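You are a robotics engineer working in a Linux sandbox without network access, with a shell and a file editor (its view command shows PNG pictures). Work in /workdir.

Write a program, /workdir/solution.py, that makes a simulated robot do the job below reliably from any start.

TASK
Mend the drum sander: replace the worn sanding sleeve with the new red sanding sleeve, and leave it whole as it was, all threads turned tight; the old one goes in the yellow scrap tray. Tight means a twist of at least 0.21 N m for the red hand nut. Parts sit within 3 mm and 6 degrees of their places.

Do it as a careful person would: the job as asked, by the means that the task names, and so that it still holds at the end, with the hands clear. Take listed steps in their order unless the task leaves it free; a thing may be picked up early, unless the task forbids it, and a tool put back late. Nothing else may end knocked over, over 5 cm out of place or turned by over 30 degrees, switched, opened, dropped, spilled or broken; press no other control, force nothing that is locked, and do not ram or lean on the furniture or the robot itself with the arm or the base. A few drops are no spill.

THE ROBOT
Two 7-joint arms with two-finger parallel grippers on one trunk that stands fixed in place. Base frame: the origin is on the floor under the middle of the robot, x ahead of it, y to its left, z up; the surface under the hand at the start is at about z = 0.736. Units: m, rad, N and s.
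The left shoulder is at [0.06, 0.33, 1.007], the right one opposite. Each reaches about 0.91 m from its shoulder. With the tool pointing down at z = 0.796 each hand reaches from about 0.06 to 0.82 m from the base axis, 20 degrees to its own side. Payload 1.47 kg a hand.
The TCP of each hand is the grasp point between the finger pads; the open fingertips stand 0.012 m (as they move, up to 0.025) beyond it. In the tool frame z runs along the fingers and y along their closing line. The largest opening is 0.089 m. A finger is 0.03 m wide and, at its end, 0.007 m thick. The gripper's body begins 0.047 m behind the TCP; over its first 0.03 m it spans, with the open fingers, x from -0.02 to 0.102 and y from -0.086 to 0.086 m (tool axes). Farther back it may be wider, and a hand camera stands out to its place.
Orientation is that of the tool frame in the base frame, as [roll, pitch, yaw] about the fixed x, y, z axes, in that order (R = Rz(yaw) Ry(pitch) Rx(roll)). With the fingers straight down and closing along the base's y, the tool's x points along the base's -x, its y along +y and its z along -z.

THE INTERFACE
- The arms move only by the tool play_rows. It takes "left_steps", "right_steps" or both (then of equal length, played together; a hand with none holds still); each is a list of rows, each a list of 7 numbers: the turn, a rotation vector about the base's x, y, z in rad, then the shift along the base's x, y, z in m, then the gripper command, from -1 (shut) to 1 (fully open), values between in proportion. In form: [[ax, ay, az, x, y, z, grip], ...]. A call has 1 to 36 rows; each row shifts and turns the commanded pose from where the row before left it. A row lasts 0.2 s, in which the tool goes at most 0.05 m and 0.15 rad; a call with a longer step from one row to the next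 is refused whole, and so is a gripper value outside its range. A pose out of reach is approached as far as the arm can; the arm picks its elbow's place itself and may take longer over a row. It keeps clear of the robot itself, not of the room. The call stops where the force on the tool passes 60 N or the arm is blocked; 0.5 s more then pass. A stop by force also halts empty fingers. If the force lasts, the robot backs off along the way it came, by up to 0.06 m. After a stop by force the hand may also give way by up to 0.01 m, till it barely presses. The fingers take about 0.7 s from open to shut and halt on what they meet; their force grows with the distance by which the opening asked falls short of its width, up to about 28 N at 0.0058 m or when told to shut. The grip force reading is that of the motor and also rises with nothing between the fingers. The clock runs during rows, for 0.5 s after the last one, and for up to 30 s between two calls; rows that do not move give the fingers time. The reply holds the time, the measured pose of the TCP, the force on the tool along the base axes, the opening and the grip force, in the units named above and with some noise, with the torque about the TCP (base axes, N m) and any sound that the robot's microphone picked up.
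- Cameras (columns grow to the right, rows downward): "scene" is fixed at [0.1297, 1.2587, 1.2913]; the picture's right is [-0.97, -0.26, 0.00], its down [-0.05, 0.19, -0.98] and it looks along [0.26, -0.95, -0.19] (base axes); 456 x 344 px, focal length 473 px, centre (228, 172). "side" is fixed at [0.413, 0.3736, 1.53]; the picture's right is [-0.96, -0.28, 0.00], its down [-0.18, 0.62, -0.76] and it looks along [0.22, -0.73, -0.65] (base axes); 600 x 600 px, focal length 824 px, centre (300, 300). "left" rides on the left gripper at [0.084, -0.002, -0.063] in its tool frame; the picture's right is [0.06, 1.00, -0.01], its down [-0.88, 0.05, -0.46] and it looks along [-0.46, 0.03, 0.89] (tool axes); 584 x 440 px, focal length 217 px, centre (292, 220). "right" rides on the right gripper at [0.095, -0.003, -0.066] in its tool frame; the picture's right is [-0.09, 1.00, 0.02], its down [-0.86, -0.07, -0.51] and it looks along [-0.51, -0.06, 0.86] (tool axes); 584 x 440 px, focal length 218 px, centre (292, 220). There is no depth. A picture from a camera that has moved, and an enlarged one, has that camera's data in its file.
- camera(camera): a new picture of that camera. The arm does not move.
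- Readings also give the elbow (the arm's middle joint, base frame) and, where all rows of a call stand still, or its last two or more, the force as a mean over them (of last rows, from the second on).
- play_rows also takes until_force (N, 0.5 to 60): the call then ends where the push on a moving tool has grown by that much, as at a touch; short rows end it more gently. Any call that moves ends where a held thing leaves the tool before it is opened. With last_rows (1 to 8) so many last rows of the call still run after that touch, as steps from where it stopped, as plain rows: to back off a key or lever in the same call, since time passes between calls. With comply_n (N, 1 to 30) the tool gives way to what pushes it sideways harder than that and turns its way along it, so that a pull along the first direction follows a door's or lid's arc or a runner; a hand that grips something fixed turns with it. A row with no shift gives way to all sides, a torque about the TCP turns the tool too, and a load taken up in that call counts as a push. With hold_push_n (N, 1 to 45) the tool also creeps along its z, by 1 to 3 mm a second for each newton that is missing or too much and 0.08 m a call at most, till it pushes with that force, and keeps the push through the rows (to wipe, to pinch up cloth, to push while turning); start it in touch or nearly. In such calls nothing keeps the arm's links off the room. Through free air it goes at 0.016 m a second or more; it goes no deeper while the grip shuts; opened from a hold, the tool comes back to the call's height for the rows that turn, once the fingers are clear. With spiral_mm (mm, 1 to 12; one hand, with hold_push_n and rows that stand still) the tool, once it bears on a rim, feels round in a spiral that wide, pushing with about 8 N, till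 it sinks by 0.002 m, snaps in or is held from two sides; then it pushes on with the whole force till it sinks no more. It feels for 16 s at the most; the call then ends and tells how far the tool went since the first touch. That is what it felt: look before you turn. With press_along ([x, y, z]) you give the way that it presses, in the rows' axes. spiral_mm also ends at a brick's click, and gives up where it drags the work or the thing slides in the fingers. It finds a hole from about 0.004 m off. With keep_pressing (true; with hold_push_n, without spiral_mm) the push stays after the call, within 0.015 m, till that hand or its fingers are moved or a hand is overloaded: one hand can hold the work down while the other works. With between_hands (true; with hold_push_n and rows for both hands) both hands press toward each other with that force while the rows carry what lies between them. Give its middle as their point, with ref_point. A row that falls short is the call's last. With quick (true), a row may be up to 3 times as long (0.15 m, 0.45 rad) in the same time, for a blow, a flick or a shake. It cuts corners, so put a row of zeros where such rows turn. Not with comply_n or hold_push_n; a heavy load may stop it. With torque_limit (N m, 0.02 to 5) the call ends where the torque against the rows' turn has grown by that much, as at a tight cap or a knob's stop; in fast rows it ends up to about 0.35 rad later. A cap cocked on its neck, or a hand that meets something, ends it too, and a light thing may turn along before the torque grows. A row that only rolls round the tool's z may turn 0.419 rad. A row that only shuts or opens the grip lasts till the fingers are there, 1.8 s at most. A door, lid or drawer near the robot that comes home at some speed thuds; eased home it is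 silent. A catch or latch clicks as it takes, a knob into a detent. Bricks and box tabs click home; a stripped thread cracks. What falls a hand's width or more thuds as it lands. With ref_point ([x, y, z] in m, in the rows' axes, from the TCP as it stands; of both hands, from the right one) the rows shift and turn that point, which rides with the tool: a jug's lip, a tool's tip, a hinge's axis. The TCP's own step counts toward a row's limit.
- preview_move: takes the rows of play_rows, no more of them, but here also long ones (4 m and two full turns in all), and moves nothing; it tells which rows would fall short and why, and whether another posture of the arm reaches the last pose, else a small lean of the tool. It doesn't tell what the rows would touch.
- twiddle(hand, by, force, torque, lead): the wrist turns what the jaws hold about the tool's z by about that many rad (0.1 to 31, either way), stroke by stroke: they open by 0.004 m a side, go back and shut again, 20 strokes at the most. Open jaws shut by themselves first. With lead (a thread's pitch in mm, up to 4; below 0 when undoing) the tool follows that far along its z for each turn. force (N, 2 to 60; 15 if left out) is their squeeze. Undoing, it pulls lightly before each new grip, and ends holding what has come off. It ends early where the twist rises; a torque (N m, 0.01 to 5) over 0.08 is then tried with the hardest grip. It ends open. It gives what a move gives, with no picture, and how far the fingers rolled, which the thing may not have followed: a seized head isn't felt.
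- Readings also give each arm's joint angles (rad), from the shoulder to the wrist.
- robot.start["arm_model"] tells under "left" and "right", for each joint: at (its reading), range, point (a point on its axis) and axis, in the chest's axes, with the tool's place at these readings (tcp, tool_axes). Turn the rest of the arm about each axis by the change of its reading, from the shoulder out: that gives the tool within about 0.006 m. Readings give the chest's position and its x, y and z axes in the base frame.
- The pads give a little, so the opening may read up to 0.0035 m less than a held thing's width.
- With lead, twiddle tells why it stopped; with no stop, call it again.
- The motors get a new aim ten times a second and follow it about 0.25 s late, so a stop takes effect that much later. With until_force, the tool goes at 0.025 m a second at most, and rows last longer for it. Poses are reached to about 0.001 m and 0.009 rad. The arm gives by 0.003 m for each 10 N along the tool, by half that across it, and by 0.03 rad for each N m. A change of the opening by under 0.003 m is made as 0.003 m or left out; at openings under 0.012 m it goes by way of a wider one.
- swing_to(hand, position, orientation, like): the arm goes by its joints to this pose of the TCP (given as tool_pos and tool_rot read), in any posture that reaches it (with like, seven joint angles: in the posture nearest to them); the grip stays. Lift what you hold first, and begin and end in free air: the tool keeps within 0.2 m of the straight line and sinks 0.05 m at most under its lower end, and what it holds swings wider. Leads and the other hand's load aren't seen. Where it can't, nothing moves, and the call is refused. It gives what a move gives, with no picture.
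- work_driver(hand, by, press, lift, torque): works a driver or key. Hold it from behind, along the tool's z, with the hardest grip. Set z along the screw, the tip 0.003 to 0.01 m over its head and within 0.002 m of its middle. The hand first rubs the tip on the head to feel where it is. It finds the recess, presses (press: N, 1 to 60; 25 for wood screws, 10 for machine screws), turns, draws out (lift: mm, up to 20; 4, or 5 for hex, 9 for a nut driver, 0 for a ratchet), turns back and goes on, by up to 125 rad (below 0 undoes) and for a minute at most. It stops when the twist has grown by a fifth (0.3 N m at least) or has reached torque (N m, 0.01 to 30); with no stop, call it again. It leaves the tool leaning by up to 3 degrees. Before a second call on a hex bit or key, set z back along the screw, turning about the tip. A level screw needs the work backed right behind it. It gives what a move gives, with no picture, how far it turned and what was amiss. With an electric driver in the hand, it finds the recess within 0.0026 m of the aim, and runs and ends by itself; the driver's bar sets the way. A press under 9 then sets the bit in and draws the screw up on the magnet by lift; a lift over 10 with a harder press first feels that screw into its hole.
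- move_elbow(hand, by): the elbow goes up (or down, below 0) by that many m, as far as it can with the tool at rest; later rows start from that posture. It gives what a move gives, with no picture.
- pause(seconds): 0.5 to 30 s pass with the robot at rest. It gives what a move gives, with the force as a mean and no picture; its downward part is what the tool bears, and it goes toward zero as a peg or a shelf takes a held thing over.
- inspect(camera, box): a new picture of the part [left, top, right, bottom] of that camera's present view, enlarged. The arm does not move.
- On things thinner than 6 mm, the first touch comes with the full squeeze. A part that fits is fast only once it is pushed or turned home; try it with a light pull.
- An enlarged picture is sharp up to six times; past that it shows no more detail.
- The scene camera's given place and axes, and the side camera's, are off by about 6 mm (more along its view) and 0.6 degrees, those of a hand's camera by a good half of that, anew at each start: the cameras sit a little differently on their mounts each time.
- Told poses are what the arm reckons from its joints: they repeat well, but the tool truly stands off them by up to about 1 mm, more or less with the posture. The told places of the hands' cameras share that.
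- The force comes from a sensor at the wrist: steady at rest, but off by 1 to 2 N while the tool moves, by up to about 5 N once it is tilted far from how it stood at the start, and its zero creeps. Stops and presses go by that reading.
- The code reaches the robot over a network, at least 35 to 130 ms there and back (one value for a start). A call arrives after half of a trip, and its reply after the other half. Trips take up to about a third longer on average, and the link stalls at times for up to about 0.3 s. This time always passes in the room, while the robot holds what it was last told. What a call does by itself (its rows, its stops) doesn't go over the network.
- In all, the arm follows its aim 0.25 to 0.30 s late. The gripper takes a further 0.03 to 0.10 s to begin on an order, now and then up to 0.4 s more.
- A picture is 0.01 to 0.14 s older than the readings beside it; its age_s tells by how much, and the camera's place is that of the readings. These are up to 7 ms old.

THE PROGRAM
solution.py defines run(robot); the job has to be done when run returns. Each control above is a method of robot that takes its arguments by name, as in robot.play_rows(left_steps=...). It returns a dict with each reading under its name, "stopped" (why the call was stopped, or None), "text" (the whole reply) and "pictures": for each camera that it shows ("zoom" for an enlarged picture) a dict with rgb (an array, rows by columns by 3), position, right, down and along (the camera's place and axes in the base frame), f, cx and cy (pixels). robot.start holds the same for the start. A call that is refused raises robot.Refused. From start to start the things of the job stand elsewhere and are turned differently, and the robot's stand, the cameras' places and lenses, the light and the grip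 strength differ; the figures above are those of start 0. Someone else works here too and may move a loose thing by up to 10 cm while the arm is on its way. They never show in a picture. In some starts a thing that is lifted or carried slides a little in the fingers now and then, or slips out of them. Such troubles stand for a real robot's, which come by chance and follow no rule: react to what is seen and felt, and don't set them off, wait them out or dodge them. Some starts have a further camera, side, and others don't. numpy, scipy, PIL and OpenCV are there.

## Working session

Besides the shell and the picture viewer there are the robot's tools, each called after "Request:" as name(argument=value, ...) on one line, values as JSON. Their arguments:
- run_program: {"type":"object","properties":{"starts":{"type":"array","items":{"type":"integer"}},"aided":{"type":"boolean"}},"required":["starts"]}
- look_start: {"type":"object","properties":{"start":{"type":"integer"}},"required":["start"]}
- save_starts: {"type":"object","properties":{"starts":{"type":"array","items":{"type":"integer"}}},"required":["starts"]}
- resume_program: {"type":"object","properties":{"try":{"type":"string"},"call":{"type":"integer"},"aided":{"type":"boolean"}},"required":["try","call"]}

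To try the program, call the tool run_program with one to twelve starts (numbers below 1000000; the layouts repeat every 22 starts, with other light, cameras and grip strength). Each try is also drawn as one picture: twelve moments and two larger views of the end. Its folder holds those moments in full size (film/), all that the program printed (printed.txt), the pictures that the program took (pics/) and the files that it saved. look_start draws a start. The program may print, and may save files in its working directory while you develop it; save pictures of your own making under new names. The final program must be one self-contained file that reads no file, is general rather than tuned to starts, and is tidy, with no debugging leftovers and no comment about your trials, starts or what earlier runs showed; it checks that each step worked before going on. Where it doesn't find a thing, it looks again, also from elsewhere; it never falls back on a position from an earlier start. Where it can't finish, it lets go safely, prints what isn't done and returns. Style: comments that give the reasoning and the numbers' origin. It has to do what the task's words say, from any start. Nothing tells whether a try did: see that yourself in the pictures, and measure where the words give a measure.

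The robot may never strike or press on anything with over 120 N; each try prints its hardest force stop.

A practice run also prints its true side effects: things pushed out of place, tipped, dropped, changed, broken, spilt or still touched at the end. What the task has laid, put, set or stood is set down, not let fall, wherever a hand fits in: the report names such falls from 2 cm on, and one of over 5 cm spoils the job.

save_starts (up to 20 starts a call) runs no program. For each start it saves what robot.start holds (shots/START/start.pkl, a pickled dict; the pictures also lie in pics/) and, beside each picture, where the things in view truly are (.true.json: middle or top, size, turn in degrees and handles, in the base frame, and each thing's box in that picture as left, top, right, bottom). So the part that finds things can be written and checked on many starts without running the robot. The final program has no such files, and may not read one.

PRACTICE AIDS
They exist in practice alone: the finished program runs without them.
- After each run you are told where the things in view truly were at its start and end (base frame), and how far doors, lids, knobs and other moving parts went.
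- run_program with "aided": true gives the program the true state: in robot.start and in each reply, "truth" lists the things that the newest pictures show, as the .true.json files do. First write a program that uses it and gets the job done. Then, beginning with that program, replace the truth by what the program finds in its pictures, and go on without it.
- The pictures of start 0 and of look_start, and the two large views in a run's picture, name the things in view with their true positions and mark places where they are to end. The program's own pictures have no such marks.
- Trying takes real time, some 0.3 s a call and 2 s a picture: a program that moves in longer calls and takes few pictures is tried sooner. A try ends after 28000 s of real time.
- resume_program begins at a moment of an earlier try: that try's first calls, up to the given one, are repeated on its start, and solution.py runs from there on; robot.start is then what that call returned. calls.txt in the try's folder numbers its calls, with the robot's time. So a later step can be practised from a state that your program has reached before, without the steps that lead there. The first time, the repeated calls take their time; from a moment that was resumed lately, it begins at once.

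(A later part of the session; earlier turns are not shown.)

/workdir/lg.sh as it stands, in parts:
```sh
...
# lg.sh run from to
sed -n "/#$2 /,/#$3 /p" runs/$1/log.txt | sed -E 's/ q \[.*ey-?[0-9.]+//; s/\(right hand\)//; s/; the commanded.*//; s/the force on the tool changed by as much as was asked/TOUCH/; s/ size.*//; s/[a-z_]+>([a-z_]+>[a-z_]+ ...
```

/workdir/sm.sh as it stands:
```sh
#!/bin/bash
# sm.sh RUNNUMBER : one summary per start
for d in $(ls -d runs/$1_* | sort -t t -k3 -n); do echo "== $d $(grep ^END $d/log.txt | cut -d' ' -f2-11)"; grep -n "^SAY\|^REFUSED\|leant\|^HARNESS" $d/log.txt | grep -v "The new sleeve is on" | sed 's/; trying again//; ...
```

```bash
cd /workdir && cat src/g_place.py src/h_scout.py
```

```text
# ------------------------------------------------------------- what is where

# Heights over the table in mm at scale 1.
SPINDLE = [Ring(7.75, 0, 0, 158.0), Ring(6.0, 0, 158.0, 176.5)]
PITCH = 1.75 * MM  # M12 coarse
PLATE_HALF, PLATE_TOP = 0.062, 0.011
TRAY_HALVES, TRAY_TOP, TRAY_FLOOR = np.arange(0.058, 0.074, 0.0025), 0.025, 0.004

# How each part is handled.  seat: its foot over the table, and width: what the
# fingers span; tips: the fingertips over its foot (all mm at scale 1).
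# lean: the spindle is too long for the hand to come straight down on the
# flange and the sleeve, so it leans until the palm passes the spindle's end.
Handling = namedtuple("Handling", "rings red seat width tips lean")
HANDLING = {
    "hand nut": Handling(NUT, True, 160.0, 40.5, 5.0, 0),
    "washer": Handling(WASHER, False, 154.9, 34.6, 0.8, 0),
    "brush wheel": Handling(WHEEL, False, 120.4, 36.7, 21.8, 0),
    "spacer": Handling(SPACER, False, 99.9, 27.4, 10.0, 0),
    "flange": Handling(FLANGE, False, 91.8, 59.1, 0.5, 39),
    "worn sleeve": Handling(SLEEVE, False, 30.7, 55.9, 39.0, 49),
    "new sleeve": Handling(SLEEVE, True, 30.7, 55.9, 39.0, 49),
}


class Workplace:
    """Keeps track of the things, and moves the hand among them."""

    def __init__(self, robot):
        self.robot = robot
        self.arm = Arm(robot, "right")
        self.camera = Camera(robot, self.arm)
        self.bench = self.planner = self.plate = self.tray = None
        self.parts = {name: Part(name, how.rings) for name, how in HANDLING.items()}
        self.nut = self.parts["hand nut"]
        self.spindle, self.drum = Part("spindle", SPINDLE), Part("drum", DRUM)
        self.hold = None  # the held part, and the tool's pose that goes with its pose
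        self.tried = []  # tool poses that this step has used without getting done

    @property
    def load(self):
        """The held part, brought up to the hand's present pose."""
        if not self.hold:
            return None
        part, tool = self.hold
        part.pose = part.pose.carried(tool, self.arm.tool)
        self.hold = part, self.arm.tool
        return part

    @property
    def spindle_top(self):
        return self.spindle.pose.pos[2] + self.spindle.height

    def seat(self, part):
        return self.spindle.pose.pos + HANDLING[part.name].seat * part.mm * UP

    def on_spindle(self, point):
        return length((point - self.spindle.pose.pos)[:2]) < 0.008

    def lift_at(self, foot):
        """How far a part at this place has to rise to be free."""
        return (self.spindle_top + 0.012 if self.on_spindle(foot) else self.bench.table + 0.08) - foot[2]

    def others(self, part=None):
        """The other turned things whose place is known."""
        return [other for other in [*self.parts.values(), self.spindle, self.drum]
                if other is not part and not other.lost]

    def posts(self, but_at=None):
        """The things of the job as cylinders, but for the parts at one place."""
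        posts = [post for part in self.others(self.load) for post in part.posts()
                 if but_at is None or length((part.middle - but_at)[:2]) > 0.008]
        for square in filter(None, (self.plate, self.tray)):
            posts += square.posts(solid=square is self.plate)
        return posts

    def place_sander(self, foot, scale):
        """Set the whole stack by the point where its axis meets the table."""
        for part in [*self.parts.values(), self.spindle, self.drum]:
            part.scale = scale
        self.spindle.found_at(Pose(foot, UPRIGHT))
        for name in ("washer", "brush wheel", "spacer", "flange", "worn sleeve"):
            self.parts[name].found_at(Pose(self.seat(self.parts[name]), UPRIGHT))
        self.drum.found_at(self.parts["worn sleeve"].pose)

    def correct_heights(self, error):
        """A touch has shown that all lies so much higher than it looked."""
        for part in self.others():
            part.pose = part.pose.shifted(error * UP)
        self.bench.table += error
        self.camera.error[2] -= error

    def go_to_best(self, tools, dislikes=0.0, lift=0.0, work=None, opening=None):
        """Go to lift over the best of these tool poses, and return it.

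        work is the place whose parts the hand is meant to come near.
        """
        merits, postures = self.planner.rate(tools, lift, opening or self.arm.opening,
                                             self.posts(but_at=work))
        options = stacked(tools)
        for tool in self.tried:
            apart = length(options.pos - tool.pos) + 0.05 * length(turn_between(options.rot, tool.rot))
            dislikes = dislikes + 0.01 * (apart < 0.02)
        # The balls round the hand are a few millimetres too large.
        for best in [k for k in np.argsort(dislikes - merits - 2 * merits.clip(None, 0.005))
                     if merits[k] > -0.008][:8]:
            if self.planner.travel(tools[best].shifted(lift * UP), postures[best], self.posts(), self.load):
                return tools[best]
        raise Trouble("there is no free way for the hand")


# ------------------------------------------------------------ finding things

GOOD_MATCH = 0.45  # true fits give 0.6 to 0.9, wood grain and shadows up to 0.3


class Scout(Workplace):
    """Finds the things: at first all of them, later those that went astray."""

    def __init__(self, robot):
        super().__init__(robot)
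        self.first_views, self.first_parts = [], []

    def look_along(self, tools):
        """Pictures from stations, while nothing is known of the bench yet.

        The elbow is swung inward, away from any wall beside the robot.
        """
        views = []
        for tool, posture in zip(tools, self.arm.chain.solve(stacked(tools), swing=-0.8)[0]):
            if not self.arm.swing(tool, posture):
                raise Trouble("the arm found no way to a viewpoint")
            views.append(self.camera.look())
        return views

    def look_from(self, tool):
        self.go_to_best([tool])
        return self.camera.look()

    def survey(self, offset):
        """Calibrate the camera, map the bench and find the things on it."""
        def station(x, y, z=1.2, heading=0, lean=33):
            return self.camera.tool_for(np.add([x, y, z], offset), heading * DEG, lean * DEG)

        # The stations lie before the robot's chest, well over all that
        # stands on the table.  The turned ones serve the calibration.
        self.arm.set_fingers(0.0)
        ahead = (0.50, 0.58, 0.66)
        rows = [self.look_along([station(x, y) for x in ahead[::way]])[::way]
                for y, way in ((0.10, 1), (-0.08, -1), (-0.26, 1))]
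        turned = self.look_along([station(*place) for place in (
            (0.56, -0.18, 1.19, -40, 15), (0.52, -0.24, 1.15, -85, -10), (0.50, -0.05, 1.21, 25, 65),
            (0.52, 0.06, 1.19, 55, 15), (0.50, 0.06, 1.15, 100, -10))])
        self.camera.calibrate(sum(rows, turned))
        self.map_bench(rows)
        # One more row to the right, as far as the wall has proved to allow.
        for y in (-0.46, -0.40):
            tools = [station(x, y) for x in ahead]
            if self.planner.rate(tools, 0.0, 0.0, [])[0].min() > 0.027:
                rows.append([self.look_from(tool) for tool in tools])
                self.map_bench(rows)
                break

        views = sum(rows, turned)
        self.find_sander(views)
        self.find_new_sleeve(views)
        spots = self.colour_spots(views, "yellow", TRAY_TOP, 0.06)
        if not spots or not self.sight_tray(views, spots[0], reach=0.03):
            raise Trouble("the scrap tray is not in sight")
        self.bench.forget(self.spindle.middle, 0.085, 0.25)
        self.bench.forget(self.parts["new sleeve"].middle, 0.055, 0.10)
        self.bench.forget(self.tray.middle, 0.105, 0.06)
        self.first_views = sum(rows, [])
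        self.first_parts = [part.at(part.pose) for part in self.others()]

    def map_bench(self, rows):
        self.bench = Bench([pair for row in rows for pair in zip(row, row[1:])])
        self.planner = Planner(self.arm, self.camera, self.bench)

    def colour_spots(self, views, colour, height, radius, weight=1.0):
        """The likeliest places of a thing at a height: only there do all the
        views agree on its colour."""
        points = self.bench.points(height, split=2)
        score = disc_mean(colour_share(views, colour, points, 3), radius / 0.005) * weight
        return [points[cell] for cell in peaks(score, 0.02)]

    def find_sander(self, views):
        """The sander is the red nut that stands over a blue plate."""
        plate = disc_mean(colour_share(views, "blue", self.bench.points(PLATE_TOP, split=2), 3), 12)
        guesses = [guess for spot in self.colour_spots(views, "red", 0.168, 0.018, plate)[:2]
                   for sink in np.arange(0.003, 0.028, 0.004)
                   for guess in self.nut.at(Pose(spot - sink * UP, UPRIGHT), 0.95).spins()]
        nut, match = fit(best_guess(guesses, views, grid(0.009, 0.0015)), views, [0.003] * 3 + [0, 0, 0.2, 0])
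        if match < 0.3:
            raise Trouble("the sander is not in sight")
        self.nut.found_at(nut.pose)
        self.place_sander(np.r_[nut.pose.pos[:2], self.bench.table], 0.95)
        self.plate, _ = find_square(views, "blue", self.spindle.pose.pos + PLATE_TOP * UP, 0.0,
                                    [0.95 * PLATE_HALF], self.others())

    def find_new_sleeve(self, views):
        sleeve = self.parts["new sleeve"]
        guesses = [sleeve.at(Pose(spot - 0.03 * UP, UPRIGHT))
                   for spot in self.colour_spots(views, "red", 0.03, 0.035)[:4]]
        found, match = fit(best_guess(guesses, views, grid(0.024, 0.0015)), views, [0.003] * 3 + [0] * 4)
        if match < 0.35:
            raise Trouble("the new sleeve is not in sight")
        sleeve.found_at(found.pose)

    def sight_tray(self, views, near, reach):
        """Look for the tray within reach of a place; tells whether it is there."""
        tray, share = find_square(views, "yellow", near, reach, TRAY_HALVES, self.others())
        if share > 0.25:
            self.tray = tray
        return share > 0.25

    def confirm(self, part, reach=0.02):
        """Look whether the part lies about where it is thought to.  Its exact
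        place is taken over, or else it counts as lost."""
        view = self.camera.look_closely(part.middle, min(part.radius, 0.03) + reach + 0.015)
        others = self.others(part)
        guess = best_guess(part.spins(), [view], grid(reach, MM), others)
        found, match = fit(guess, [view], [0.003, 0.003, 0.0003, 0, 0, 0.2, 0], others)
        part.lost = match < GOOD_MATCH
        if not part.lost:
            part.pose = found.pose
        return not part.lost

    def look_from_two_sides(self, spot):
        """Two enlarged pictures of a spot, from far enough apart to give its depth."""
        places = np.array([turn(angle * DEG * UP) @ [radius, 0, 0] for radius in (0.07, 0.14)
                           for angle in range(0, 360, 30)]) + np.r_[spot[:2], self.bench.table + 0.36]
        tools = [self.camera.tool_for(place, bearing(place), 20 * DEG) for place in places]
        near = spot + 0.01 * UP + grid(0.02, 0.01)
        dislikes = 0.05 * np.array([np.any([other.hides(near, place) for other in self.others()], axis=0).mean()
                                    for place in places])
        views = []
        for _ in range(2):
            self.go_to_best(tools, dislikes)
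            views.append(self.camera.look_closely(spot + 0.01 * UP, 0.09))
            dislikes = dislikes + (0.17 - length(places - views[-1].camera.pos)).clip(0)
        return views

    def examine(self, part, spot):
        """Look for a part within 5 cm of a spot, however it may lie."""
        views, others = self.look_from_two_sides(spot), self.others(part)
        guesses = []
        if length((spot - self.spindle.middle)[:2]) < 0.05:
            # It may have come back onto the spindle, at any height.
            heights = np.arange(self.seat(part)[2] - MM, self.spindle_top + 2 * MM, 1.5 * MM)
            guesses.append(best_guess(
                [guess for height in heights
                 for guess in part.at(Pose(np.r_[self.spindle.middle[:2], height], UPRIGHT)).spins()],
                views, grid(2 * MM, MM), others))
        # Flat, propped on an edge, on its side, and upside down where that differs.
        for tilt in (0, 20, 90, 160, 180)[:5 if len(part.rings) > 1 else 3]:
            turns = range(0, 360, 12) if tilt % 180 else range(0, 60 if part is self.nut else 1, 10)
            ways = [part.resting(spot + tile, turn(angle * DEG * UP) @ turn([tilt * DEG, 0, 0]))
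                    for tile in grid(0.034, 0.033) for angle in turns]
            guess = best_guess(ways, views[:1], grid(0.017, 1.5 * MM), others)
            depths = np.outer(np.arange(-15, 40) * MM, unit(views[0].camera.pos - guess.middle))
            guesses.append(best_guess([guess], views, depths, others))
        found, match = max((fit(guess, views, [0.003] * 3 + [0.15] * 3 + [0], others) for guess in guesses),
                           key=lambda result: result[1])
        red = np.concatenate([view.is_colour("red", view.outline(found, others)[1]) for view in views])
        if match > GOOD_MATCH and (red.mean() > 0.25) == HANDLING[part.name].red:
            part.found_at(found.pose)
        return not part.lost

    def changed_spots(self, part):
        """Where the table looks other than in the survey, the likeliest first."""
        points = self.bench.points(0.008, split=2)
        known = self.first_parts + self.others()
        changes = np.array([change(view, self.look_from(view.tool), points, known) for view in self.first_views])
        share = np.nansum(changes, axis=0) / (np.isfinite(changes).sum(axis=0) + 0.5)
        score = disc_mean(share * (self.bench.heights < 5), part.radius / 0.005)
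        score /= 1 + length(points - part.middle) / 0.5
        return [points[cell] - 0.008 * UP for cell in peaks(score, 0.03)[:6]]

    def seek(self, part):
        """Find a lost part: under its last known place, on top of the
        sander, or wherever something new lies."""
        self.arm.set_fingers(0.0)
        spots = [np.r_[part.middle[:2], self.bench.table]]
        if length((part.middle - self.spindle.middle)[:2]) < 0.12:
            spots.insert(0, self.seat(part) - 0.01 * UP)
        if not (any(self.examine(part, spot) for spot in spots)
                or any(self.examine(part, spot) for spot in self.changed_spots(part))):
            raise Trouble("it is nowhere to be seen")
```

```bash
cd /workdir && cat src/i_hands.py dev_tail.py
```

```text
# ---------------------------------------------------------- taking, putting

# Beyond these leans the camera, or the hand's back, would meet the table.
LEANS = np.array([-20, 60]) * DEG
SLEEVE_SQUEEZE = 3.3 * MM  # gives about 10 N, under which a sleeve stays round


def righting(part, rot):
    """The turn about the closing line that sets a held part most nearly
    upright, and the tilt that is then left."""
    needed = np.arctan2(np.cross(part.axis, UP) @ rot[:, 1], part.axis[2])
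    turns = np.clip(needed + 2 * np.pi * np.array([0, -1, 1]), *(LEANS - lean_of(rot)))
    left = abs(wrapped(needed - turns))
    return turns[left.argmin()], left.min()


class Handler(Scout):
    """Takes parts and puts them down."""

    def opening_for(self, part):
        """Fingers open this far pass the part with 7 mm a side."""
        return (2 * part.radius if part is self.nut else HANDLING[part.name].width * part.mm) + 0.014

    def grip_pose(self, part, heading, lean):
        """The tool pose that takes a part.

        The more the hand leans, the nearer an upright part's axis runs to the
        fingers' low corner, for only that corner reaches down beside it.  The
        nut stays farther in, since two of its lobes have to meet each pad.
        """
        how, rot = HANDLING[part.name], attitude(heading, lean)
        tip, slope = fingertip(how.width * part.mm), abs(np.sin(lean))
        if part.tilt > 45 * DEG:
            room = part.middle[2] - part.lowest - 0.002 - FINGER_HALF_WIDTH * slope
            return Pose(part.middle - rot @ [0, 0, tip - min(0.012, room / np.cos(lean))], rot)
        across = FINGER_HALF_WIDTH * np.clip(lean / DEG / (45 if part.rings is NUT else 20), -1, 1)
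        height = how.tips * part.mm + (FINGER_HALF_WIDTH - abs(across)) * slope
        return Pose(part.pose.to_base(height * UP) - rot @ [-across, 0, tip], rot)

    def lean_for(self, part):
        """The least lean with which the part can be handled at the spindle."""
        seated, least = part.at(Pose(self.seat(part), UPRIGHT)), HANDLING[part.name].lean * DEG
        for lean in least + np.arange(0, 22, 3) * DEG:
            tool = self.grip_pose(seated, bearing(seated.middle), lean)
            if spare_reach(tool.shifted((self.lift_at(seated.pose.pos) + 0.01) * UP)) > 0.006:
                break
        return lean

    def across_flats(self, heading, rounding=np.round):
        """The nearest heading at which each pad meets two lobes of the nut."""
        lobe = np.arctan2(self.nut.pose.rot[1, 0], self.nut.pose.rot[0, 0])
        return lobe + rounding((heading - lobe) / (60 * DEG)) * 60 * DEG

    def approach(self, part):
        """Go over a part, and return the tool pose that takes it."""
        facing, wanted = bearing(part.middle), self.lean_for(part)
        if 8 * DEG < part.tilt < 172 * DEG:
            # The fingers have to close along its one level diameter.
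            headings = np.arctan2(part.axis[1], part.axis[0]) + np.array([0, np.pi])
        elif part is self.nut:
            headings = self.across_flats(facing) + np.arange(6) * 60 * DEG
        else:
            headings = facing + np.arange(-165, 166, 15) * DEG
        leans = wanted + np.array([0, 5, 10]) * DEG
        if not self.on_spindle(part.middle):
            leans = np.r_[leans, np.linspace(*LEANS, 8)]
        tools, dislikes = [], []
        for heading in headings:
            for lean in leans:
                tools.append(self.grip_pose(part, heading, lean))
                swing, tilt = righting(part, tools[-1].rot)
                awkward = min(abs(lean + swing - wanted), 0.25) + 0.2 * tilt
                dislikes.append(0.004 * abs(wrapped(heading - facing)) + 0.1 * awkward)
        return self.go_to_best(tools, np.array(dislikes), self.lift_for(part), part.middle)

    def lift_for(self, part):
        return max(self.lift_at(np.r_[part.middle[:2], part.lowest]),
                   0.0 if self.on_spindle(part.middle) else 0.045)

    def take(self, part):
        """Take a part off the spindle or up from where it lies."""
        self.arm.set_fingers(self.opening_for(part))
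        planned = part.middle
        tool = self.approach(part)
        if not self.on_spindle(planned):
            if not self.confirm(part) or length(part.middle - planned) > 0.008:
                raise Trouble("it is not where it was")
        self.tried.append(tool)
        heading = heading_of(tool.rot)
        if part is self.nut and abs(part.axis[2]) > np.cos(8 * DEG):
            heading = self.across_flats(heading)
        tool, lift = self.grip_pose(part, heading, lean_of(tool.rot)), self.lift_for(part)
        self.arm.settle(tool.shifted(lift * UP))
        self.come_down_on(part, tool)
        self.grasp(part)
        self.rise(lift)
        self.tried.pop()

    def come_down_on(self, part, tool):
        """Lower the open fingers round a part.

        The washer and the flange leave no room for error in height, so for
        them the fingertips feel the table, or the washer's face on the hub.
        """
        arm, how = self.arm, HANDLING[part.name]
        on_hub = part.rings is WASHER and self.on_spindle(part.middle)
        by_touch = on_hub or part.height < 0.01 and not self.on_spindle(part.middle)
        if on_hub:
            arm.set_fingers(2 * part.radius - 0.011)
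        # The tips come forward as the fingers shut.
        gain = (fingertip(how.width * part.mm) - fingertip(arm.opening)) * -tool.rot[2, 2]
        error = 0.0
        if arm.feel(tool.pos[2] - 0.006 * by_touch):
            error = arm.tool.pos[2] + gain + 0.7 * MM - on_hub * part.height - tool.pos[2]
            if error > (0.004 if by_touch else 0.006):
                raise Trouble("the fingers met something on the way down")
        if on_hub:
            arm.go(arm.aim.shifted(0.003 * UP))
            arm.set_fingers(self.opening_for(part))
            self.correct_heights(error)
        elif by_touch:
            part.pose = part.pose.shifted(error * UP)
        if by_touch or error > 0:
            arm.settle(tool.shifted(error * UP), tolerance=(1.5, 1.5, 0.35))

    def grasp(self, part):
        arm, width = self.arm, HANDLING[part.name].width * part.mm
        arm.set_fingers(width - SLEEVE_SQUEEZE if part.rings is SLEEVE else 0.0)
        if arm.squeeze < 3 or not width - 0.004 < arm.opening < self.opening_for(part) - 0.012:
            part.lost = True
            raise Trouble("the fingers did not get it")
        arm.least_opening = arm.opening - 0.008
        self.hold = part, arm.tool

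    def let_go(self):
        part, self.hold = self.load, None
        self.arm.set_fingers(self.opening_for(part))

    def rise(self, lift):
        """Go straight up; a part that catches on the spindle is not forced."""
        if self.arm.feel(self.arm.tool.pos[2] + lift, force=10):
            raise Trouble("something catches on the way up")

    def measure_load(self):
        """See how the part sits in the fingers now; returns the picture."""
        part, tool = self.load, self.arm.tool
        closing = tool.rot[:, 1]
        view = self.camera.look_closely(part.middle, min(part.radius, 0.03) + 0.02)
        centred = part.pose.shifted(-closing * tool.to_own(part.middle)[1])
        pivot = tool.to_base([0, 0, fingertip(self.arm.opening)])
        # Between two flat pads it can only slide along them and swing.
        for most, reach in ((12, 0.012), (90, 0.02)):
            guesses = [part.at(centred.turned(swing * DEG * closing, pivot))
                       for swing in range(-most, most + 1, 4)]
            guess = best_guess(guesses, [view], grid(reach, MM, tool.rot.T[::2]), [self.spindle])
            guess = best_guess(guess.spins(), [view], grid(0.002, MM, tool.rot.T[::2]), [self.spindle])
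            found, match = fit(guess, [view], [0.003] * 3 + [0.03] * 3 + [0], [self.spindle])
            if match > GOOD_MATCH:
                part.pose = found.pose
                return view
        raise Trouble("it cannot be made out in the fingers")

    def tool_for(self, foot, heading=None):
        """The tool pose that has the held part on that point, as upright as may be."""
        part, tool = self.load, self.arm.tool
        swing, _ = righting(part, tool.rot)
        goal = tool.turned(tool.rot[:, 1] * swing * (abs(swing) > 2 * DEG), part.middle)
        if heading is not None:
            goal = goal.turned((heading - heading_of(goal.rot)) * UP, part.middle)
        turned = part.at(part.pose.carried(tool, goal))
        base = turned.pose.pos if turned.tilt < 5 * DEG else np.r_[turned.middle[:2], turned.lowest]
        return goal.shifted(foot - base)

    def ways_to_put(self, foot):
        turns = np.arange(-120, 121, 15) * DEG
        return [self.tool_for(foot, bearing(foot) + angle) for angle in turns], 0.004 * abs(turns)

    def carry_over(self, foot):
        self.go_to_best(*self.ways_to_put(foot), self.lift_at(foot), foot, self.opening_for(self.load))

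    def parking_spot(self, part):
        """A bare spot near the sander with room for the part and the hand."""
        spots = self.bench.points(0.0).reshape(-1, 3)
        room = self.bench.bare_radius().ravel()
        for post in self.posts():
            room = np.minimum(room, length(spots[:, :2] - [post.x, post.y]) - post.radius)
        room = np.minimum(room, length((spots - self.tray.middle)[:, :2]) - self.tray.half)
        room -= max(part.radius, self.opening_for(part) / 2 + 0.01)
        # The arm works best some 0.55 m from its shoulder.
        span = length((spots - SHOULDER)[:, :2])
        appeal = (np.minimum(room, 0.04) - 0.05 * length(spots - self.spindle.pose.pos)
                  - 0.3 * np.maximum(abs(span - 0.55) - 0.07, 0))
        options = []
        while len(options) < 10 and room.max() > 0.005:
            best = np.where(room > 0.005, appeal, -np.inf).argmax()
            tools, dislikes = self.ways_to_put(spots[best])
            merits = self.planner.rate(tools, 0.08, self.opening_for(part), self.posts())[0]
            options.append((appeal[best] + (merits - dislikes).max(), best))
            room[length(spots - spots[best]) < 0.04] = 0
        if not options:
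            raise Trouble("there is no free spot on the table")
        return spots[max(options)[1]]

    def lower_load(self, height, force):
        """Lower the held part toward a height; tells whether it met anything."""
        return self.arm.feel(self.arm.tool.pos[2] + height - self.load.lowest, force)

    def set_down(self, spot):
        """Lower the held part, which is over spot, until it stands."""
        part = self.load
        self.measure_load()
        self.arm.go(self.tool_for(spot + 0.07 * UP))
        # A touch too high up may only mean that the part has slid meanwhile.
        touched = self.lower_load(spot[2] - 0.012, force=3)
        if self.load.lowest > spot[2] + 0.005:
            self.measure_load()
        if not touched or self.load.lowest > spot[2] + 0.005:
            self.bench.shun(spot)
            raise Trouble("it did not come down where it should")
        self.let_go()
        self.rise(self.lift_at(spot))
        part.lost = part.tilt > 10 * DEG
        if not part.lost:
            part.pose = Pose(np.r_[part.pose.pos[:2], spot[2]], turn(np.cross(part.axis, UP)) @ part.pose.rot)
        if part.lost or not self.confirm(part):
            raise Trouble("it does not stand upright where it was put")

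    def park(self, part):
        spot = self.parking_spot(part)
        self.carry_over(spot)
        self.set_down(spot)

    def scrap(self, part):
        """Stand the held part in the middle of the tray."""
        def tray_in_sight():
            return self.sight_tray([self.camera.look()], self.tray.middle, reach=0.2)

        planned = self.tray.middle
        self.carry_over(np.r_[planned[:2], self.bench.table + TRAY_FLOOR])
        if not (tray_in_sight() or self.sight_tray(
                [self.look_from(view.tool) for view in self.first_views[1::3]], planned, reach=0.4)):
            raise Trouble("the scrap tray is not in sight")
        if length(self.tray.middle - planned) > 0.012:
            raise Trouble("the scrap tray is not where it was")
        self.set_down(np.r_[self.tray.middle[:2], self.bench.table + TRAY_FLOOR])
        if tray_in_sight() and self.tray.margin(part.middle) < part.radius:
            raise Trouble("it does not stand in the scrap tray")

    def line_up(self):
        """Hold the part upright and on the axis, just over the spindle."""
        part = self.load
        for _ in range(4):
            view = self.measure_load()
            if part.rings is SLEEVE:
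                # The drum shows through the sleeve, so the camera's errors drop out.
                guess = best_guess([self.drum], [view], grid(0.004, MM), [part, self.spindle])
                drum, match = fit(guess, [view], [0.003, 0.003, 0.002] + [0] * 4, [part, self.spindle])
                if match > GOOD_MATCH:
                    self.drum.pose = Pose(np.r_[drum.middle[:2], self.drum.pose.pos[2]], UPRIGHT)
            if not self.well_held():
                raise Trouble("it has slid in the fingers")
            axis = (self.drum if part.rings is SLEEVE else self.spindle).pose.pos
            goal, before = self.tool_for(np.r_[axis[:2], self.spindle_top + 0.008]), self.arm.tool
            self.arm.settle(goal, tolerance=(0.35, 0.35, 2.0))
            if (length((goal.pos - before.pos)[:2]) < 0.002
                    and length(turn_between(before.rot, goal.rot)) < 3 * DEG):
                return

    def well_held(self):
        """Whether the load sits about as it has to for work at the spindle."""
        part = self.load
        seated = part.at(Pose(self.seat(part), UPRIGHT))
        tool = self.tool_for(seated.pose.pos)
        lean = lean_of(tool.rot)
        return (righting(part, self.arm.tool.rot)[1] < DEG and -4 * DEG < lean - self.lean_for(part) < 14 * DEG
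                and abs(tool.pos[2] - self.grip_pose(seated, 0, lean).pos[2] - 0.003) < 0.007)

    def mount(self, part):
        """Slide the held part down the spindle onto its seat."""
        seat = self.seat(part)
        self.carry_over(seat)
        self.line_up()
        for _ in range(4):
            self.lower_load(seat[2] - 0.006, force=5)
            if self.load.pose.pos[2] > seat[2] + 0.003:
                self.measure_load()
            if self.load.pose.pos[2] < seat[2] + 0.003:
                break
            self.arm.feel_round(8)
        else:
            raise Trouble("it does not go down to its seat")
        self.let_go()
        part.pose = Pose(seat, UPRIGHT)
        self.rise(self.lift_at(seat))
        if not self.confirm(part, reach=0.003):
            raise Trouble("it is not to be seen on its seat")




# ======== development logging (not part of the final program)
import pickle as _pk, time as _tm, traceback as _tb, sys as _sys
np.set_printoptions(precision=1, suppress=True, linewidth=220)
_LOG = []; _REC = dict(views=[], fits=[]); _ST = dict(truth=None, n=0, t=0)
_NAMES = {'hand nut': 'red hand nut', 'washer': 'thick washer', 'brush wheel': 'small brush wheel', 'spacer': 'brass spacer', 'flange': 'steel flange', 'worn sleeve': 'worn sanding sleeve', 'new sleeve': 'red sanding sleeve', 'drum': 'rubber drum'}
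def _log(*a): _LOG.append(' '.join(str(x) for x in a))
def _where():
    f = _sys._getframe(2); n = []
    while f:
        if f.f_globals is globals() and f.f_code.co_name[0] not in '_<' and f.f_code.co_name not in ('run', 'mend', 'play'): n.append(f.f_code.co_name)
        f = f.f_back
    return '>'.join(n[::-1][-4:])
class _Proxy:
    def __init__(s, r): s._r = r; s.start = r.start; s.Refused = r.Refused
    def __getattr__(s, name):
        def _call(**k):
            try: r = getattr(s._r, name)(**k); _ST['n'] += 1
            except s.Refused as e: _log('REFUSED', _where(), str(e)[:150], k.get('position'), np.round(k.get('like', 0), 2)); raise
            if r.get('truth') and r.get('pictures'): _ST['truth'] = r['truth']
            o = ' '.join('%s=%s' % (a[:9], b) for a, b in k.items() if not a.endswith('steps') and a not in ('press_along', 'camera', 'box', 'hand', 'position', 'orientation', 'like'))
            if 'like' in k: o = 'dq %.2f' % abs(np.array(k['like']) - r['right_joint angles']).max()
            ex = [l[:130] for l in r['text'].split('\n') if l and not l.startswith(('left', 'right_', 'chest', 'time', 'right joints', 'truth', 'picture'))]
            if name == 'preview_move':
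                if 'fall short' in r['text']: _log('  #%d preview' % _ST['n'], _where(), r['text'][:200].replace('\n', ' '))
            elif 'right_tool_pos' in r:
                R = Rotation.from_euler('xyz', r['right_tool_rot']).as_matrix(); _ST['t'] = r['time']
                _log('  #%d t%.0f' % (_ST['n'], r['time']), _where(), o, 'p', np.array(r['right_tool_pos']) * 1000, 'h%.0f l%.0f' % (heading_of(R) / DEG, lean_of(R) / DEG), 'F', np.array(r['right_contact_force']), 'Mz %.3f' % r['right_moment'][2], 'w%.1f g%.0f' % (r['right_gripper_width'] * 1000, r['right_grasp_force']), 'q', np.array(r['right_joint angles'])[[2, 4, 5, 6]], 'ey%.2f' % r['right_elbow'][1], *ex)
            return r
        return _call
_view0 = Camera._view
def _view(self, picture):
    v = _view0(self, picture); v.truth = _ST['truth']; v.idx = len(_REC['views'])
    _REC['views'].append(dict(pic={**picture, 'rgb': cv2.imencode('.png', picture['rgb'])[1]}, tool=tuple(v.tool), err=self.error.copy(), w=v.opening, truth=v.truth, n=_ST['n'], where=_where())); return v
Camera._view = _view
_fit0 = fit
def fit(part, views, *a, **k):
    q, m = _fit0(part, views, *a, **k); e = ''; T = [t for v in views for t in (v.truth or []) if t['name'] == _NAMES.get(part.name) and 'centre' in t]
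    t = min(T, key=lambda t: length(q.middle - t['centre'])) if T else None
    if t: e = 'ERR %s true tilt %s size %s' % ((q.middle - t['centre']) * 1000, t.get('tilt'), t['size'])
    _log('FIT', _where(), part.name, 'v%d' % views[-1].idx, 'm%.2f' % m, q.middle * 1000, 'tilt', q.axis[:2] / DEG, 'T%.0f' % (q.tilt / DEG), 's%.3f' % q.scale, e)
    _REC['fits'].append(dict(name=part.name, views=[v.idx for v in views], pose=tuple(q.pose), scale=q.scale, m=m, where=_where(), truth=t)); return q, m
_best0 = Job.go_to_best; _rate0 = Planner.rate; _touch0 = Job.correct_heights
def _rate(self, *a):
    r = _rate0(self, *a); _ST['merits'] = r[0]; return r
def _best(self, tools, *a, **k):
    t = _best0(self, tools, *a, **k); _log('MERIT %.0f of %.0f' % (1000 * _ST['merits'][[x is t for x in tools].index(True)], 1000 * _ST['merits'].max())); return t
def _touch(self, h):
    _touch0(self, h); _log('TOUCHERR %.1f' % (h * 1000))
Job.go_to_best = _best; Planner.rate = _rate; Job.correct_heights = _touch
_run0 = run; _init0 = Job.__init__; _print0 = print
def print(*a): _log('SAY', *a); _print0(*a)
def _init(self, robot): _ST['job'] = self; _init0(self, robot)
Job.__init__ = _init
def run(robot):
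    t0 = _tm.time(); c0 = _tm.process_time()
    try: _run0(_Proxy(robot))
    except Exception as e: _log(_tb.format_exc()); print('EXC', repr(e)[:200])
    finally:
        j = _ST['job']; _REC.update(error=j.camera.error, white=j.camera.white, scale=j.spindle.scale, tray=j.tray and tuple(j.tray), plate=j.plate and tuple(j.plate), parts={n: tuple(p.pose) for n, p in j.parts.items() if p.pose})
        if j.bench: _REC.update(heights=j.bench.heights, bare=j.bench.bare, table=j.bench.table)
        _log('END calls', _ST['n'], 'pics', len(_REC['views']), 'sim', _ST['t'], 'real %.0f cpu %.0f' % (_tm.time() - t0, _tm.process_time() - c0), 'cam', j.camera.place * 1000, j.camera.error * 1000)
        open('log.txt', 'w').write('\n'.join(_LOG) + '\n'); _pk.dump(_REC, open('rec.pkl', 'wb'))
```

```bash
cd /workdir && ls runs | tail -14; d=$(ls -d runs/014_*t2); grep -n "screw_on" $d/log.txt | head -1; grep -n "tighten\|torque_li" $d/log.txt | head -60 | sed -E 's/ q \[.*ey-?[0-9.]+//; s/\(right hand\)//; s/; the commanded.*//; s/transfer>//' | cut -c1-220
```

```text
013_start8
013_start9
014_start1
014_start10
014_start11
014_start12
014_start2
014_start3
014_start4
014_start5
014_start6
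014_start7
014_start8
014_start9
443:FIT transfer>screw_on>line_up>measure_load hand nut v77 m0.70 [ 688.5 -251.4  923.8] tilt [-1.2 -0.6] T1 s0.912 ERR [-0.5  0.6 -0.2] true tilt 0 size [0.041, 0.037, 0.021]
457:  #436 t740 screw_on>twist torque_li=0.1 p [ 688.8 -251.9  924.2] h-123 l-0 F [ 0.1 -0.1 -0.1] Mz 0.020 w37.3 g28
462:  #441 t751 screw_on>twist torque_li=0.1 p [ 688.8 -251.8  923.3] h-123 l-0 F [ 0.6  0.  -0.2] Mz 0.020 w37.3 g27
469:  #448 t763 screw_on>twist torque_li=0.1 p [ 688.7 -251.6  921.8] h-123 l-0 F [-0.3 -0.9  0.5] Mz 0.020 w37.3 g28
477:  #456 t776 screw_on>twist torque_li=0.1 p [ 689.  -251.6  920.5] h-123 l-0 F [-1.4  0.4 -0.1] Mz -0.030 w37.3 g28
484:  #463 t789 screw_on>twist torque_li=0.1 p [ 688.6 -252.   920.1] h-123 l-0 F [ 1.2 -0.1 -0.4] Mz -0.010 w37.3 g28
492:  #471 t802 screw_on>twist torque_li=0.1 p [ 688.4 -252.6  918.5] h-123 l-0 F [-2.2 -2.3  1.1] Mz 0.010 w37.3 g28
497:  #476 t816 screw_on>twist torque_li=0.1 p [ 689.2 -252.2  918.5] h-46 l0 F [ 1.3 -3.2  0. ] Mz 0.010 w37.3 g28
498:  #477 t820 screw_on>twist torque_li=0.1 p [ 688.4 -252.2  917.9] h-123 l-0 F [ 1.7 -2.7  0. ] Mz 0.010 w37.3 g27
507:  #486 t839 screw_on>twist torque_li=0.1 p [ 689.5 -252.4  916.8] h-46 l-0 F [ 1.2 -2.8 -0.2] Mz 0.010 w37.3 g27
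508:  #487 t843 screw_on>twist torque_li=0.1 p [ 688.5 -252.4  916.1] h-123 l-0 F [-1.3 -3.2  0.1] Mz 0.010 w37.3 g28
521:  #500 t866 screw_on>twist torque_li=0.1 p [ 689.2 -252.4  916.4] h-45 l0 F [1.2 0.8 0.7] Mz -0.120 w37.3 g28 stopped in row 36 : the torque grew by the amount asked
526:  #505 t881 screw_on>tighten>twist torque_li=0.34004765936353454 p [ 688.7 -251.5  916.8] h120 l-0 F [ 0.8 -0.2  0.3] Mz 0.050 w37.3 g28 stopped in row 30 : the torque grew by the amount asked
527:  #506 t882 screw_on>tighten>twist torque_li=0.27011214644870896 p [ 688.7 -251.5  916.8] h120 l-0 F [ 0.6 -0.2  0.5] Mz 0.050 w37.3 g27 stopped in row 3 : the torque grew by the amount asked
528:  #507 t883 screw_on>tighten>twist torque_li=0.27006559888183357 p [ 688.7 -251.5  916.8] h120 l0 F [ 0.5 -0.2  0.2] Mz 0.050 w37.3 g27 stopped in row 3 : the torque grew by the amount asked
529:  #508 t884 screw_on>tighten>twist torque_li=0.2700423250983959 p [ 688.7 -251.5  916.8] h120 l0 F [ 0.3 -0.3  0.1] Mz 0.050 w37.3 g28 stopped in row 3 : the torque grew by the amount asked
530:  #509 t885 screw_on>twist torque_li=0.1 p [ 688.7 -251.6  916.8] h120 l-0 F [ 0.4 -0.2  0.2] Mz 0.050 w37.3 g28 stopped in row 2 : the torque grew by the amount asked
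535:  #514 t890 screw_on>tighten>twist torque_li=0.3500465475668754 p [ 688.6 -251.5  915.7] h119 l0 F [ 0.  -0.1  0.4] Mz 0.050 w37.3 g28 stopped in row 3 : the torque grew by the amount asked
536:  #515 t891 screw_on>tighten>twist torque_li=0.2799543855800969 p [ 688.6 -251.5  915.7] h119 l0 F [0.1 0.  0.3] Mz 0.050 w37.3 g28 stopped in row 3 : the torque grew by the amount asked
537:  #516 t892 screw_on>tighten>twist torque_li=0.28 p [ 688.6 -251.5  915.7] h119 l0 F [ 0.2 -0.1  0.3] Mz 0.050 w37.3 g28 stopped in row 3 : the torque grew by the amount asked
538:  #517 t893 screw_on>tighten>twist torque_li=0.2800009331469723 p [ 688.6 -251.5  915.7] h119 l0 F [0.2 0.1 0.3] Mz 0.050 w37.3 g27 stopped in row 3 : the torque grew by the amount asked
539:  #518 t894 screw_on>twist torque_li=0.1 p [ 688.6 -251.4  915.7] h119 l-0 F [ 0.3  0.1 -0.3] Mz 0.020 w37.3 g27 stopped in row 2 : the torque grew by the amount asked
544:  #523 t899 screw_on>tighten>twist torque_li=0.3599643855800969 p [ 688.6 -251.4  915.7] h120 l0 F [ 0.4 -0.2 -0.1] Mz 0.060 w37.3 g28 stopped in row 4 : the torque grew by the amount asked
545:  #524 t900 screw_on>tighten>twist torque_li=0.28004186629394456 p [ 688.6 -251.4  915.7] h120 l0 F [ 0.1  0.1 -0.1] Mz 0.050 w37.3 g28 stopped in row 3 : the torque grew by the amount asked
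546:  #525 t901 screw_on>tighten>twist torque_li=0.29000906685302774 p [ 688.6 -251.4  915.7] h120 l0 F [ 0.5 -0.2 -0.2] Mz 0.050 w37.3 g28 stopped in row 3 : the torque grew by the amount asked
547:  #526 t902 screw_on>tighten>twist torque_li=0.2900751400773823 p [ 688.6 -251.4  915.7] h120 l0 F [0.1 0.  0. ] Mz 0.050 w37.3 g28 stopped in row 3 : the torque grew by the amount asked
548:  #527 t903 screw_on>twist torque_li=0.1 p [ 688.6 -251.4  915.7] h120 l0 F [0.2 0.2 0.1] Mz 0.030 w37.3 g28 stopped in row 2 : the torque grew by the amount asked
553:  #532 t909 screw_on>tighten>twist torque_li=0.3500665475668754 p [ 688.6 -251.4  915.8] h119 l-0 F [0.  0.3 0.3] Mz 0.060 w37.3 g28 stopped in row 4 : the torque grew by the amount asked
554:  #533 t910 screw_on>tighten>twist torque_li=0.2699890668530277 p [ 688.6 -251.4  915.8] h119 l-0 F [ 0.2  0.3 -0.1] Mz 0.050 w37.3 g28 stopped in row 3 : the torque grew by the amount asked
555:  #534 t911 screw_on>tighten>twist torque_li=0.2800556144199031 p [ 688.6 -251.4  915.8] h119 l-0 F [0.3 0.3 0. ] Mz 0.050 w37.3 g28 stopped in row 3 : the torque grew by the amount asked
556:  #535 t912 screw_on>tighten>twist torque_li=0.2800888882033408 p [ 688.6 -251.4  915.8] h119 l-0 F [0.4 0.  0.1] Mz 0.060 w37.3 g28 stopped in row 3 : the torque grew by the amount asked
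557:  #536 t913 screw_on>twist torque_li=0.1 p [ 688.6 -251.4  915.8] h119 l-0 F [ 0.4  0.2 -0.2] Mz 0.050 w37.3 g27 stopped in row 2 : the torque grew by the amount asked
562:  #541 t918 screw_on>tighten>twist torque_li=0.34996672621656233 p [ 688.6 -251.4  915.9] h119 l0 F [ 0.2  0.3 -0.1] Mz 0.060 w37.3 g27 stopped in row 4 : the torque grew by the amount asked
563:  #542 t919 screw_on>tighten>twist torque_li=0.26998906685302776 p [ 688.6 -251.4  915.9] h119 l0 F [ 0.5  0.  -0.1] Mz 0.060 w37.3 g28 stopped in row 3 : the torque grew by the amount asked
564:  #543 t920 screw_on>tighten>twist torque_li=0.27002186629394453 p [ 688.6 -251.4  915.9] h119 l0 F [ 0.3  0.2 -0.3] Mz 0.050 w37.3 g27 stopped in row 3 : the torque grew by the amount asked
565:  #544 t921 screw_on>tighten>twist torque_li=0.28 p [ 688.6 -251.4  915.9] h119 l0 F [ 0.4  0.1 -0.4] Mz 0.060 w37.3 g28 stopped in row 3 : the torque grew by the amount asked
566:  #545 t922 screw_on>twist torque_li=0.1 p [ 688.6 -251.4  915.9] h119 l0 F [ 0.4  0.1 -0.2] Mz 0.050 w37.3 g28 stopped in row 2 : the torque grew by the amount asked
571:  #550 t927 screw_on>tighten>twist torque_li=0.3499443855800969 p [ 688.6 -251.4  915.9] h119 l0 F [ 0.2 -0.2  0.1] Mz 0.060 w37.3 g28 stopped in row 3 : the torque grew by the amount asked
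572:  #551 t928 screw_on>tighten>twist torque_li=0.2698108161038252 p [ 688.6 -251.4  915.9] h119 l0 F [-0.1  0.  -0.1] Mz 0.050 w37.3 g28 stopped in row 3 : the torque grew by the amount asked
573:  #552 t929 screw_on>tighten>twist torque_li=0.27975567602644297 p [ 688.6 -251.4  915.9] h119 l0 F [ 0.2 -0.1  0. ] Mz 0.050 w37.3 g27 stopped in row 3 : the torque grew by the amount asked
574:  #553 t930 screw_on>tighten>twist torque_li=0.27983315674029063 p [ 688.6 -251.4  915.9] h119 l0 F [ 0.1  0.  -0.1] Mz 0.050 w37.3 g28 stopped in row 3 : the torque grew by the amount asked
575:  #554 t931 screw_on>twist torque_li=0.1 p [ 688.6 -251.4  915.9] h119 l0 F [ 0.3 -0.2 -0.1] Mz 0.050 w37.3 g27 stopped in row 2 : the torque grew by the amount asked
580:  #559 t936 screw_on>tighten>twist torque_li=0.35000000000000003 p [ 688.6 -251.4  916. ] h119 l0 F [ 0.3 -0.1 -0.1] Mz 0.030 w37.3 g28 stopped in row 4 : the torque grew by the amount asked
581:  #560 t938 screw_on>tighten>twist torque_li=0.3 p [ 688.6 -251.4  916. ] h119 l0 F [0.4 0.1 0.1] Mz 0.050 w37.3 g28 stopped in row 3 : the torque grew by the amount asked
582:  #561 t939 screw_on>tighten>twist torque_li=0.28007795505636857 p [ 688.6 -251.4  916. ] h119 l-0 F [ 0.3 -0.1  0. ] Mz 0.050 w37.3 g27 stopped in row 3 : the torque grew by the amount asked
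583:  #562 t940 screw_on>tighten>twist torque_li=0.28 p [ 688.6 -251.4  916. ] h119 l-0 F [ 0.8  0.  -0.1] Mz 0.050 w37.3 g27 stopped in row 3 : the torque grew by the amount asked
584:  #563 t941 screw_on>twist torque_li=0.1 p [ 688.6 -251.4  916. ] h119 l0 F [ 0.6  0.3 -0.3] Mz 0.040 w37.3 g28 stopped in row 2 : the torque grew by the amount asked
589:  #568 t946 screw_on>tighten>twist torque_li=0.34003420693041 p [ 688.5 -251.4  916. ] h120 l0 F [0.3 0.5 0.2] Mz 0.040 w37.3 g28 stopped in row 3 : the torque grew by the amount asked
590:  #569 t947 screw_on>tighten>twist torque_li=0.27003327378343767 p [ 688.5 -251.4  916. ] h120 l0 F [0.2 0.1 0.1] Mz 0.040 w37.3 g28 stopped in row 3 : the torque grew by the amount asked
591:  #570 t948 screw_on>tighten>twist torque_li=0.26987063745413825 p [ 688.5 -251.4  916. ] h120 l0 F [0.4 0.2 0. ] Mz 0.040 w37.3 g28 stopped in row 3 : the torque grew by the amount asked
592:  #571 t949 screw_on>tighten>twist torque_li=0.26996952565747906 p [ 688.5 -251.4  916. ] h120 l0 F [0.4 0.2 0.2] Mz 0.040 w37.3 g27 stopped in row 3 : the torque grew by the amount asked
593:  #572 t950 screw_on>twist torque_li=0.1 p [ 688.5 -251.4  916. ] h120 l0 F [0.3 0.1 0.1] Mz 0.040 w37.3 g28 stopped in row 2 : the torque grew by the amount asked
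694:  #664 t1111 screw_on>twist torque_li=0.1 p [ 688.9 -252.2  924.2] h-123 l-0 F [ 0.3  0.1 -0.5] Mz 0.000 w37.3 g28
699:  #669 t1121 screw_on>twist torque_li=0.1 p [ 688.8 -251.8  924.1] h-123 l-0 F [ 0.4 -0.4  0.6] Mz 0.010 w37.3 g27
706:  #676 t1133 screw_on>twist torque_li=0.1 p [ 688.8 -251.9  921.7] h-123 l-0 F [ 0.2  0.1 -0.3] Mz -0.020 w37.3 g28
711:  #681 t1144 screw_on>twist torque_li=0.1 p [ 688.8 -251.8  921.4] h-123 l-0 F [ 0.3 -0.3  0. ] Mz -0.020 w37.3 g27
718:  #688 t1156 screw_on>twist torque_li=0.1 p [ 688.8 -252.1  919.1] h-123 l-0 F [-2.6 -1.6  0.3] Mz -0.010 w37.3 g28
723:  #693 t1166 screw_on>twist torque_li=0.1 p [ 688.4 -252.5  918.7] h-123 l0 F [-2.9 -3.2  0.5] Mz 0.030 w37.3 g28
730:  #700 t1184 screw_on>twist torque_li=0.1 p [ 689.1 -252.1  917.9] h-46 l0 F [ 1.7 -2.3 -2.3] Mz 0.020 w37.3 g28
731:  #701 t1188 screw_on>twist torque_li=0.1 p [ 688.5 -252.2  917.4] h-123 l0 F [ 0.7 -1.6 -4.3] Mz 0.000 w37.3 g27
738:  #708 t1206 screw_on>twist torque_li=0.1 p [ 688.8 -251.8  916.7] h-45 l0 F [ 0.6  0.3 -1.7] Mz -0.030 w37.3 g28
```

```bash
cd /workdir && ls runs/014_start12 runs/014_start12/film | head -40; grep -il "crack\|sound\|thud\|click" runs/014_*/log.txt; grep -ih "crack\|sound\|thud\|click" runs/014_*/log.txt | sed -E 's/.*ey-?[0-9.]+//' | sort | uniq -c | head; grep -n "tighten" runs/014_start12/log.txt | sed -E 's/ q \[.*ey-?[0-9.]+//; s/\(right hand\)//; s/; the commanded.*//; s/transfer>//' | cut -c1-220; du -sh runs; df -h . | tail -1
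```

```text
runs/014_start12:
calls.txt
film
film.png
log.txt
pics
printed.txt
rec.pkl
solution.py

runs/014_start12/film:
00_0s.png
01_27s.png
02_98s.png
03_126s.png
04_159s.png
05_203s.png
06_286s.png
07_358s.png
08_449s.png
09_558s.png
10_770s.png
11_879s.png
487:  #473 t870 screw_on>tighten>twist torque_li=0.3397740189151064 p [ 667.6 -118.6  927. ] h73 l0 F [-4.2 -2.1  1. ] Mz 0.380 w39.6 g27
3.2G	runs
/dev/vda        252G  4.7G   77G   6% /
```

```bash
cd /workdir && ./sm.sh 014 110 4
```

```text
== runs/014_start1 calls 2866 pics 402 sim 4846.2 real 4147 cpu 232
225:REFUSED carry_over>go_to_best>travel>swing it found no way there; nothing moved [0.4824023863419039, -0.38
227:REFUSED carry_over>go_to_best>travel>swing it found no way there; nothing moved [0.4824023863419039, -0.38
233:REFUSED look_from>go_to_best>travel>swing it found no way there; nothing moved [0.5423, 0.1029, 1.0947] [ 
264:new sleeve: out of reach
== runs/014_start2 calls 2600 pics 365 sim 4293.2 real 3648 cpu 223
376:washer: it slipped out of the fingers
594:hand nut: it does not take to the thread
824:hand nut: it does not take to the thread
1064:hand nut: it does not take to the thread
== runs/014_start3 calls 2636 pics 375 sim 4641.3 real 3847 cpu 223
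246:REFUSED carry_over>go_to_best>travel>swing it found no way there; nothing moved [0.6998326266291671, -0.28
248:REFUSED carry_over>go_to_best>travel>swing it found no way there; nothing moved [0.6998326266291671, -0.28
250:REFUSED carry_over>go_to_best>travel>swing it found no way there; nothing moved [0.6998326266291671, -0.28
251:REFUSED carry_over>go_to_best>travel>swing it found no way there; nothing moved [0.6999504382546914, -0.28
== runs/014_start4 calls 240 pics 52 sim 419.9 real 475 cpu 64
131:washer: it cannot be made out in the fingers
135:washer: it cannot be made out in the fingers
139:washer: it cannot be made out in the fingers
175:washer: it cannot be made out in the fingers
== runs/014_start5 calls 1822 pics 267 sim 3111.0 real 2695 cpu 187
538:hand nut: it does not take to the thread
778:hand nut: it does not take to the thread
1028:hand nut: it does not take to the thread
1058:hand nut: it is not to be seen on the spindle
== runs/014_start6 calls 336 pics 71 sim 575.7 real 569 cpu 61
297:spacer: the fingers did not get it
369:EXC ValueError('operands could not be broadcast together with shapes (280,320) (140,160) ')
== runs/014_start7 calls 204 pics 48 sim 344.2 real 439 cpu 57
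155:brush wheel: it slipped out of the fingers
228:EXC ValueError('operands could not be broadcast together with shapes (280,320) (140,160) ')
== runs/014_start8 calls 5223 pics 662 sim 7882.6 real 6613 cpu 267
332:REFUSED carry_over>go_to_best>travel>swing it found no way there; nothing moved [0.6609913075705273, 0.004
334:REFUSED carry_over>go_to_best>travel>swing it found no way there; nothing moved [0.5911048943999081, -0.03
336:REFUSED carry_over>go_to_best>travel>swing it found no way there; nothing moved [0.5911048943999081, -0.03
337:REFUSED carry_over>go_to_best>travel>swing it found no way there; nothing moved [0.6603853155726601, 0.006
== runs/014_start9 calls 5565 pics 707 sim 8415.1 real 6789 cpu 268
313:flange: it slipped out of the fingers
832:hand nut: it does not take to the thread
1370:hand nut: it does not take to the thread
1900:hand nut: it does not take to the thread
== runs/014_start10 calls 2646 pics 368 sim 4398.6 real 3774 cpu 228
222:REFUSED carry_over>go_to_best>travel>swing it found no way there; nothing moved [0.5684683651605066, -0.23
224:REFUSED carry_over>go_to_best>travel>swing it found no way there; nothing moved [0.5684683651605066, -0.23
226:REFUSED carry_over>go_to_best>travel>swing it found no way there; nothing moved [0.5684683651605066, -0.23
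319:flange: it slipped out of the fingers
== runs/014_start11 calls 2721 pics 380 sim 4549.5 real 4027 cpu 216
553:hand nut: it does not take to the thread
791:hand nut: it does not take to the thread
1035:hand nut: it does not take to the thread
1289:hand nut: it does not take to the thread
== runs/014_start12 calls 479 pics 83 sim 879.4 real 817 cpu 62
```

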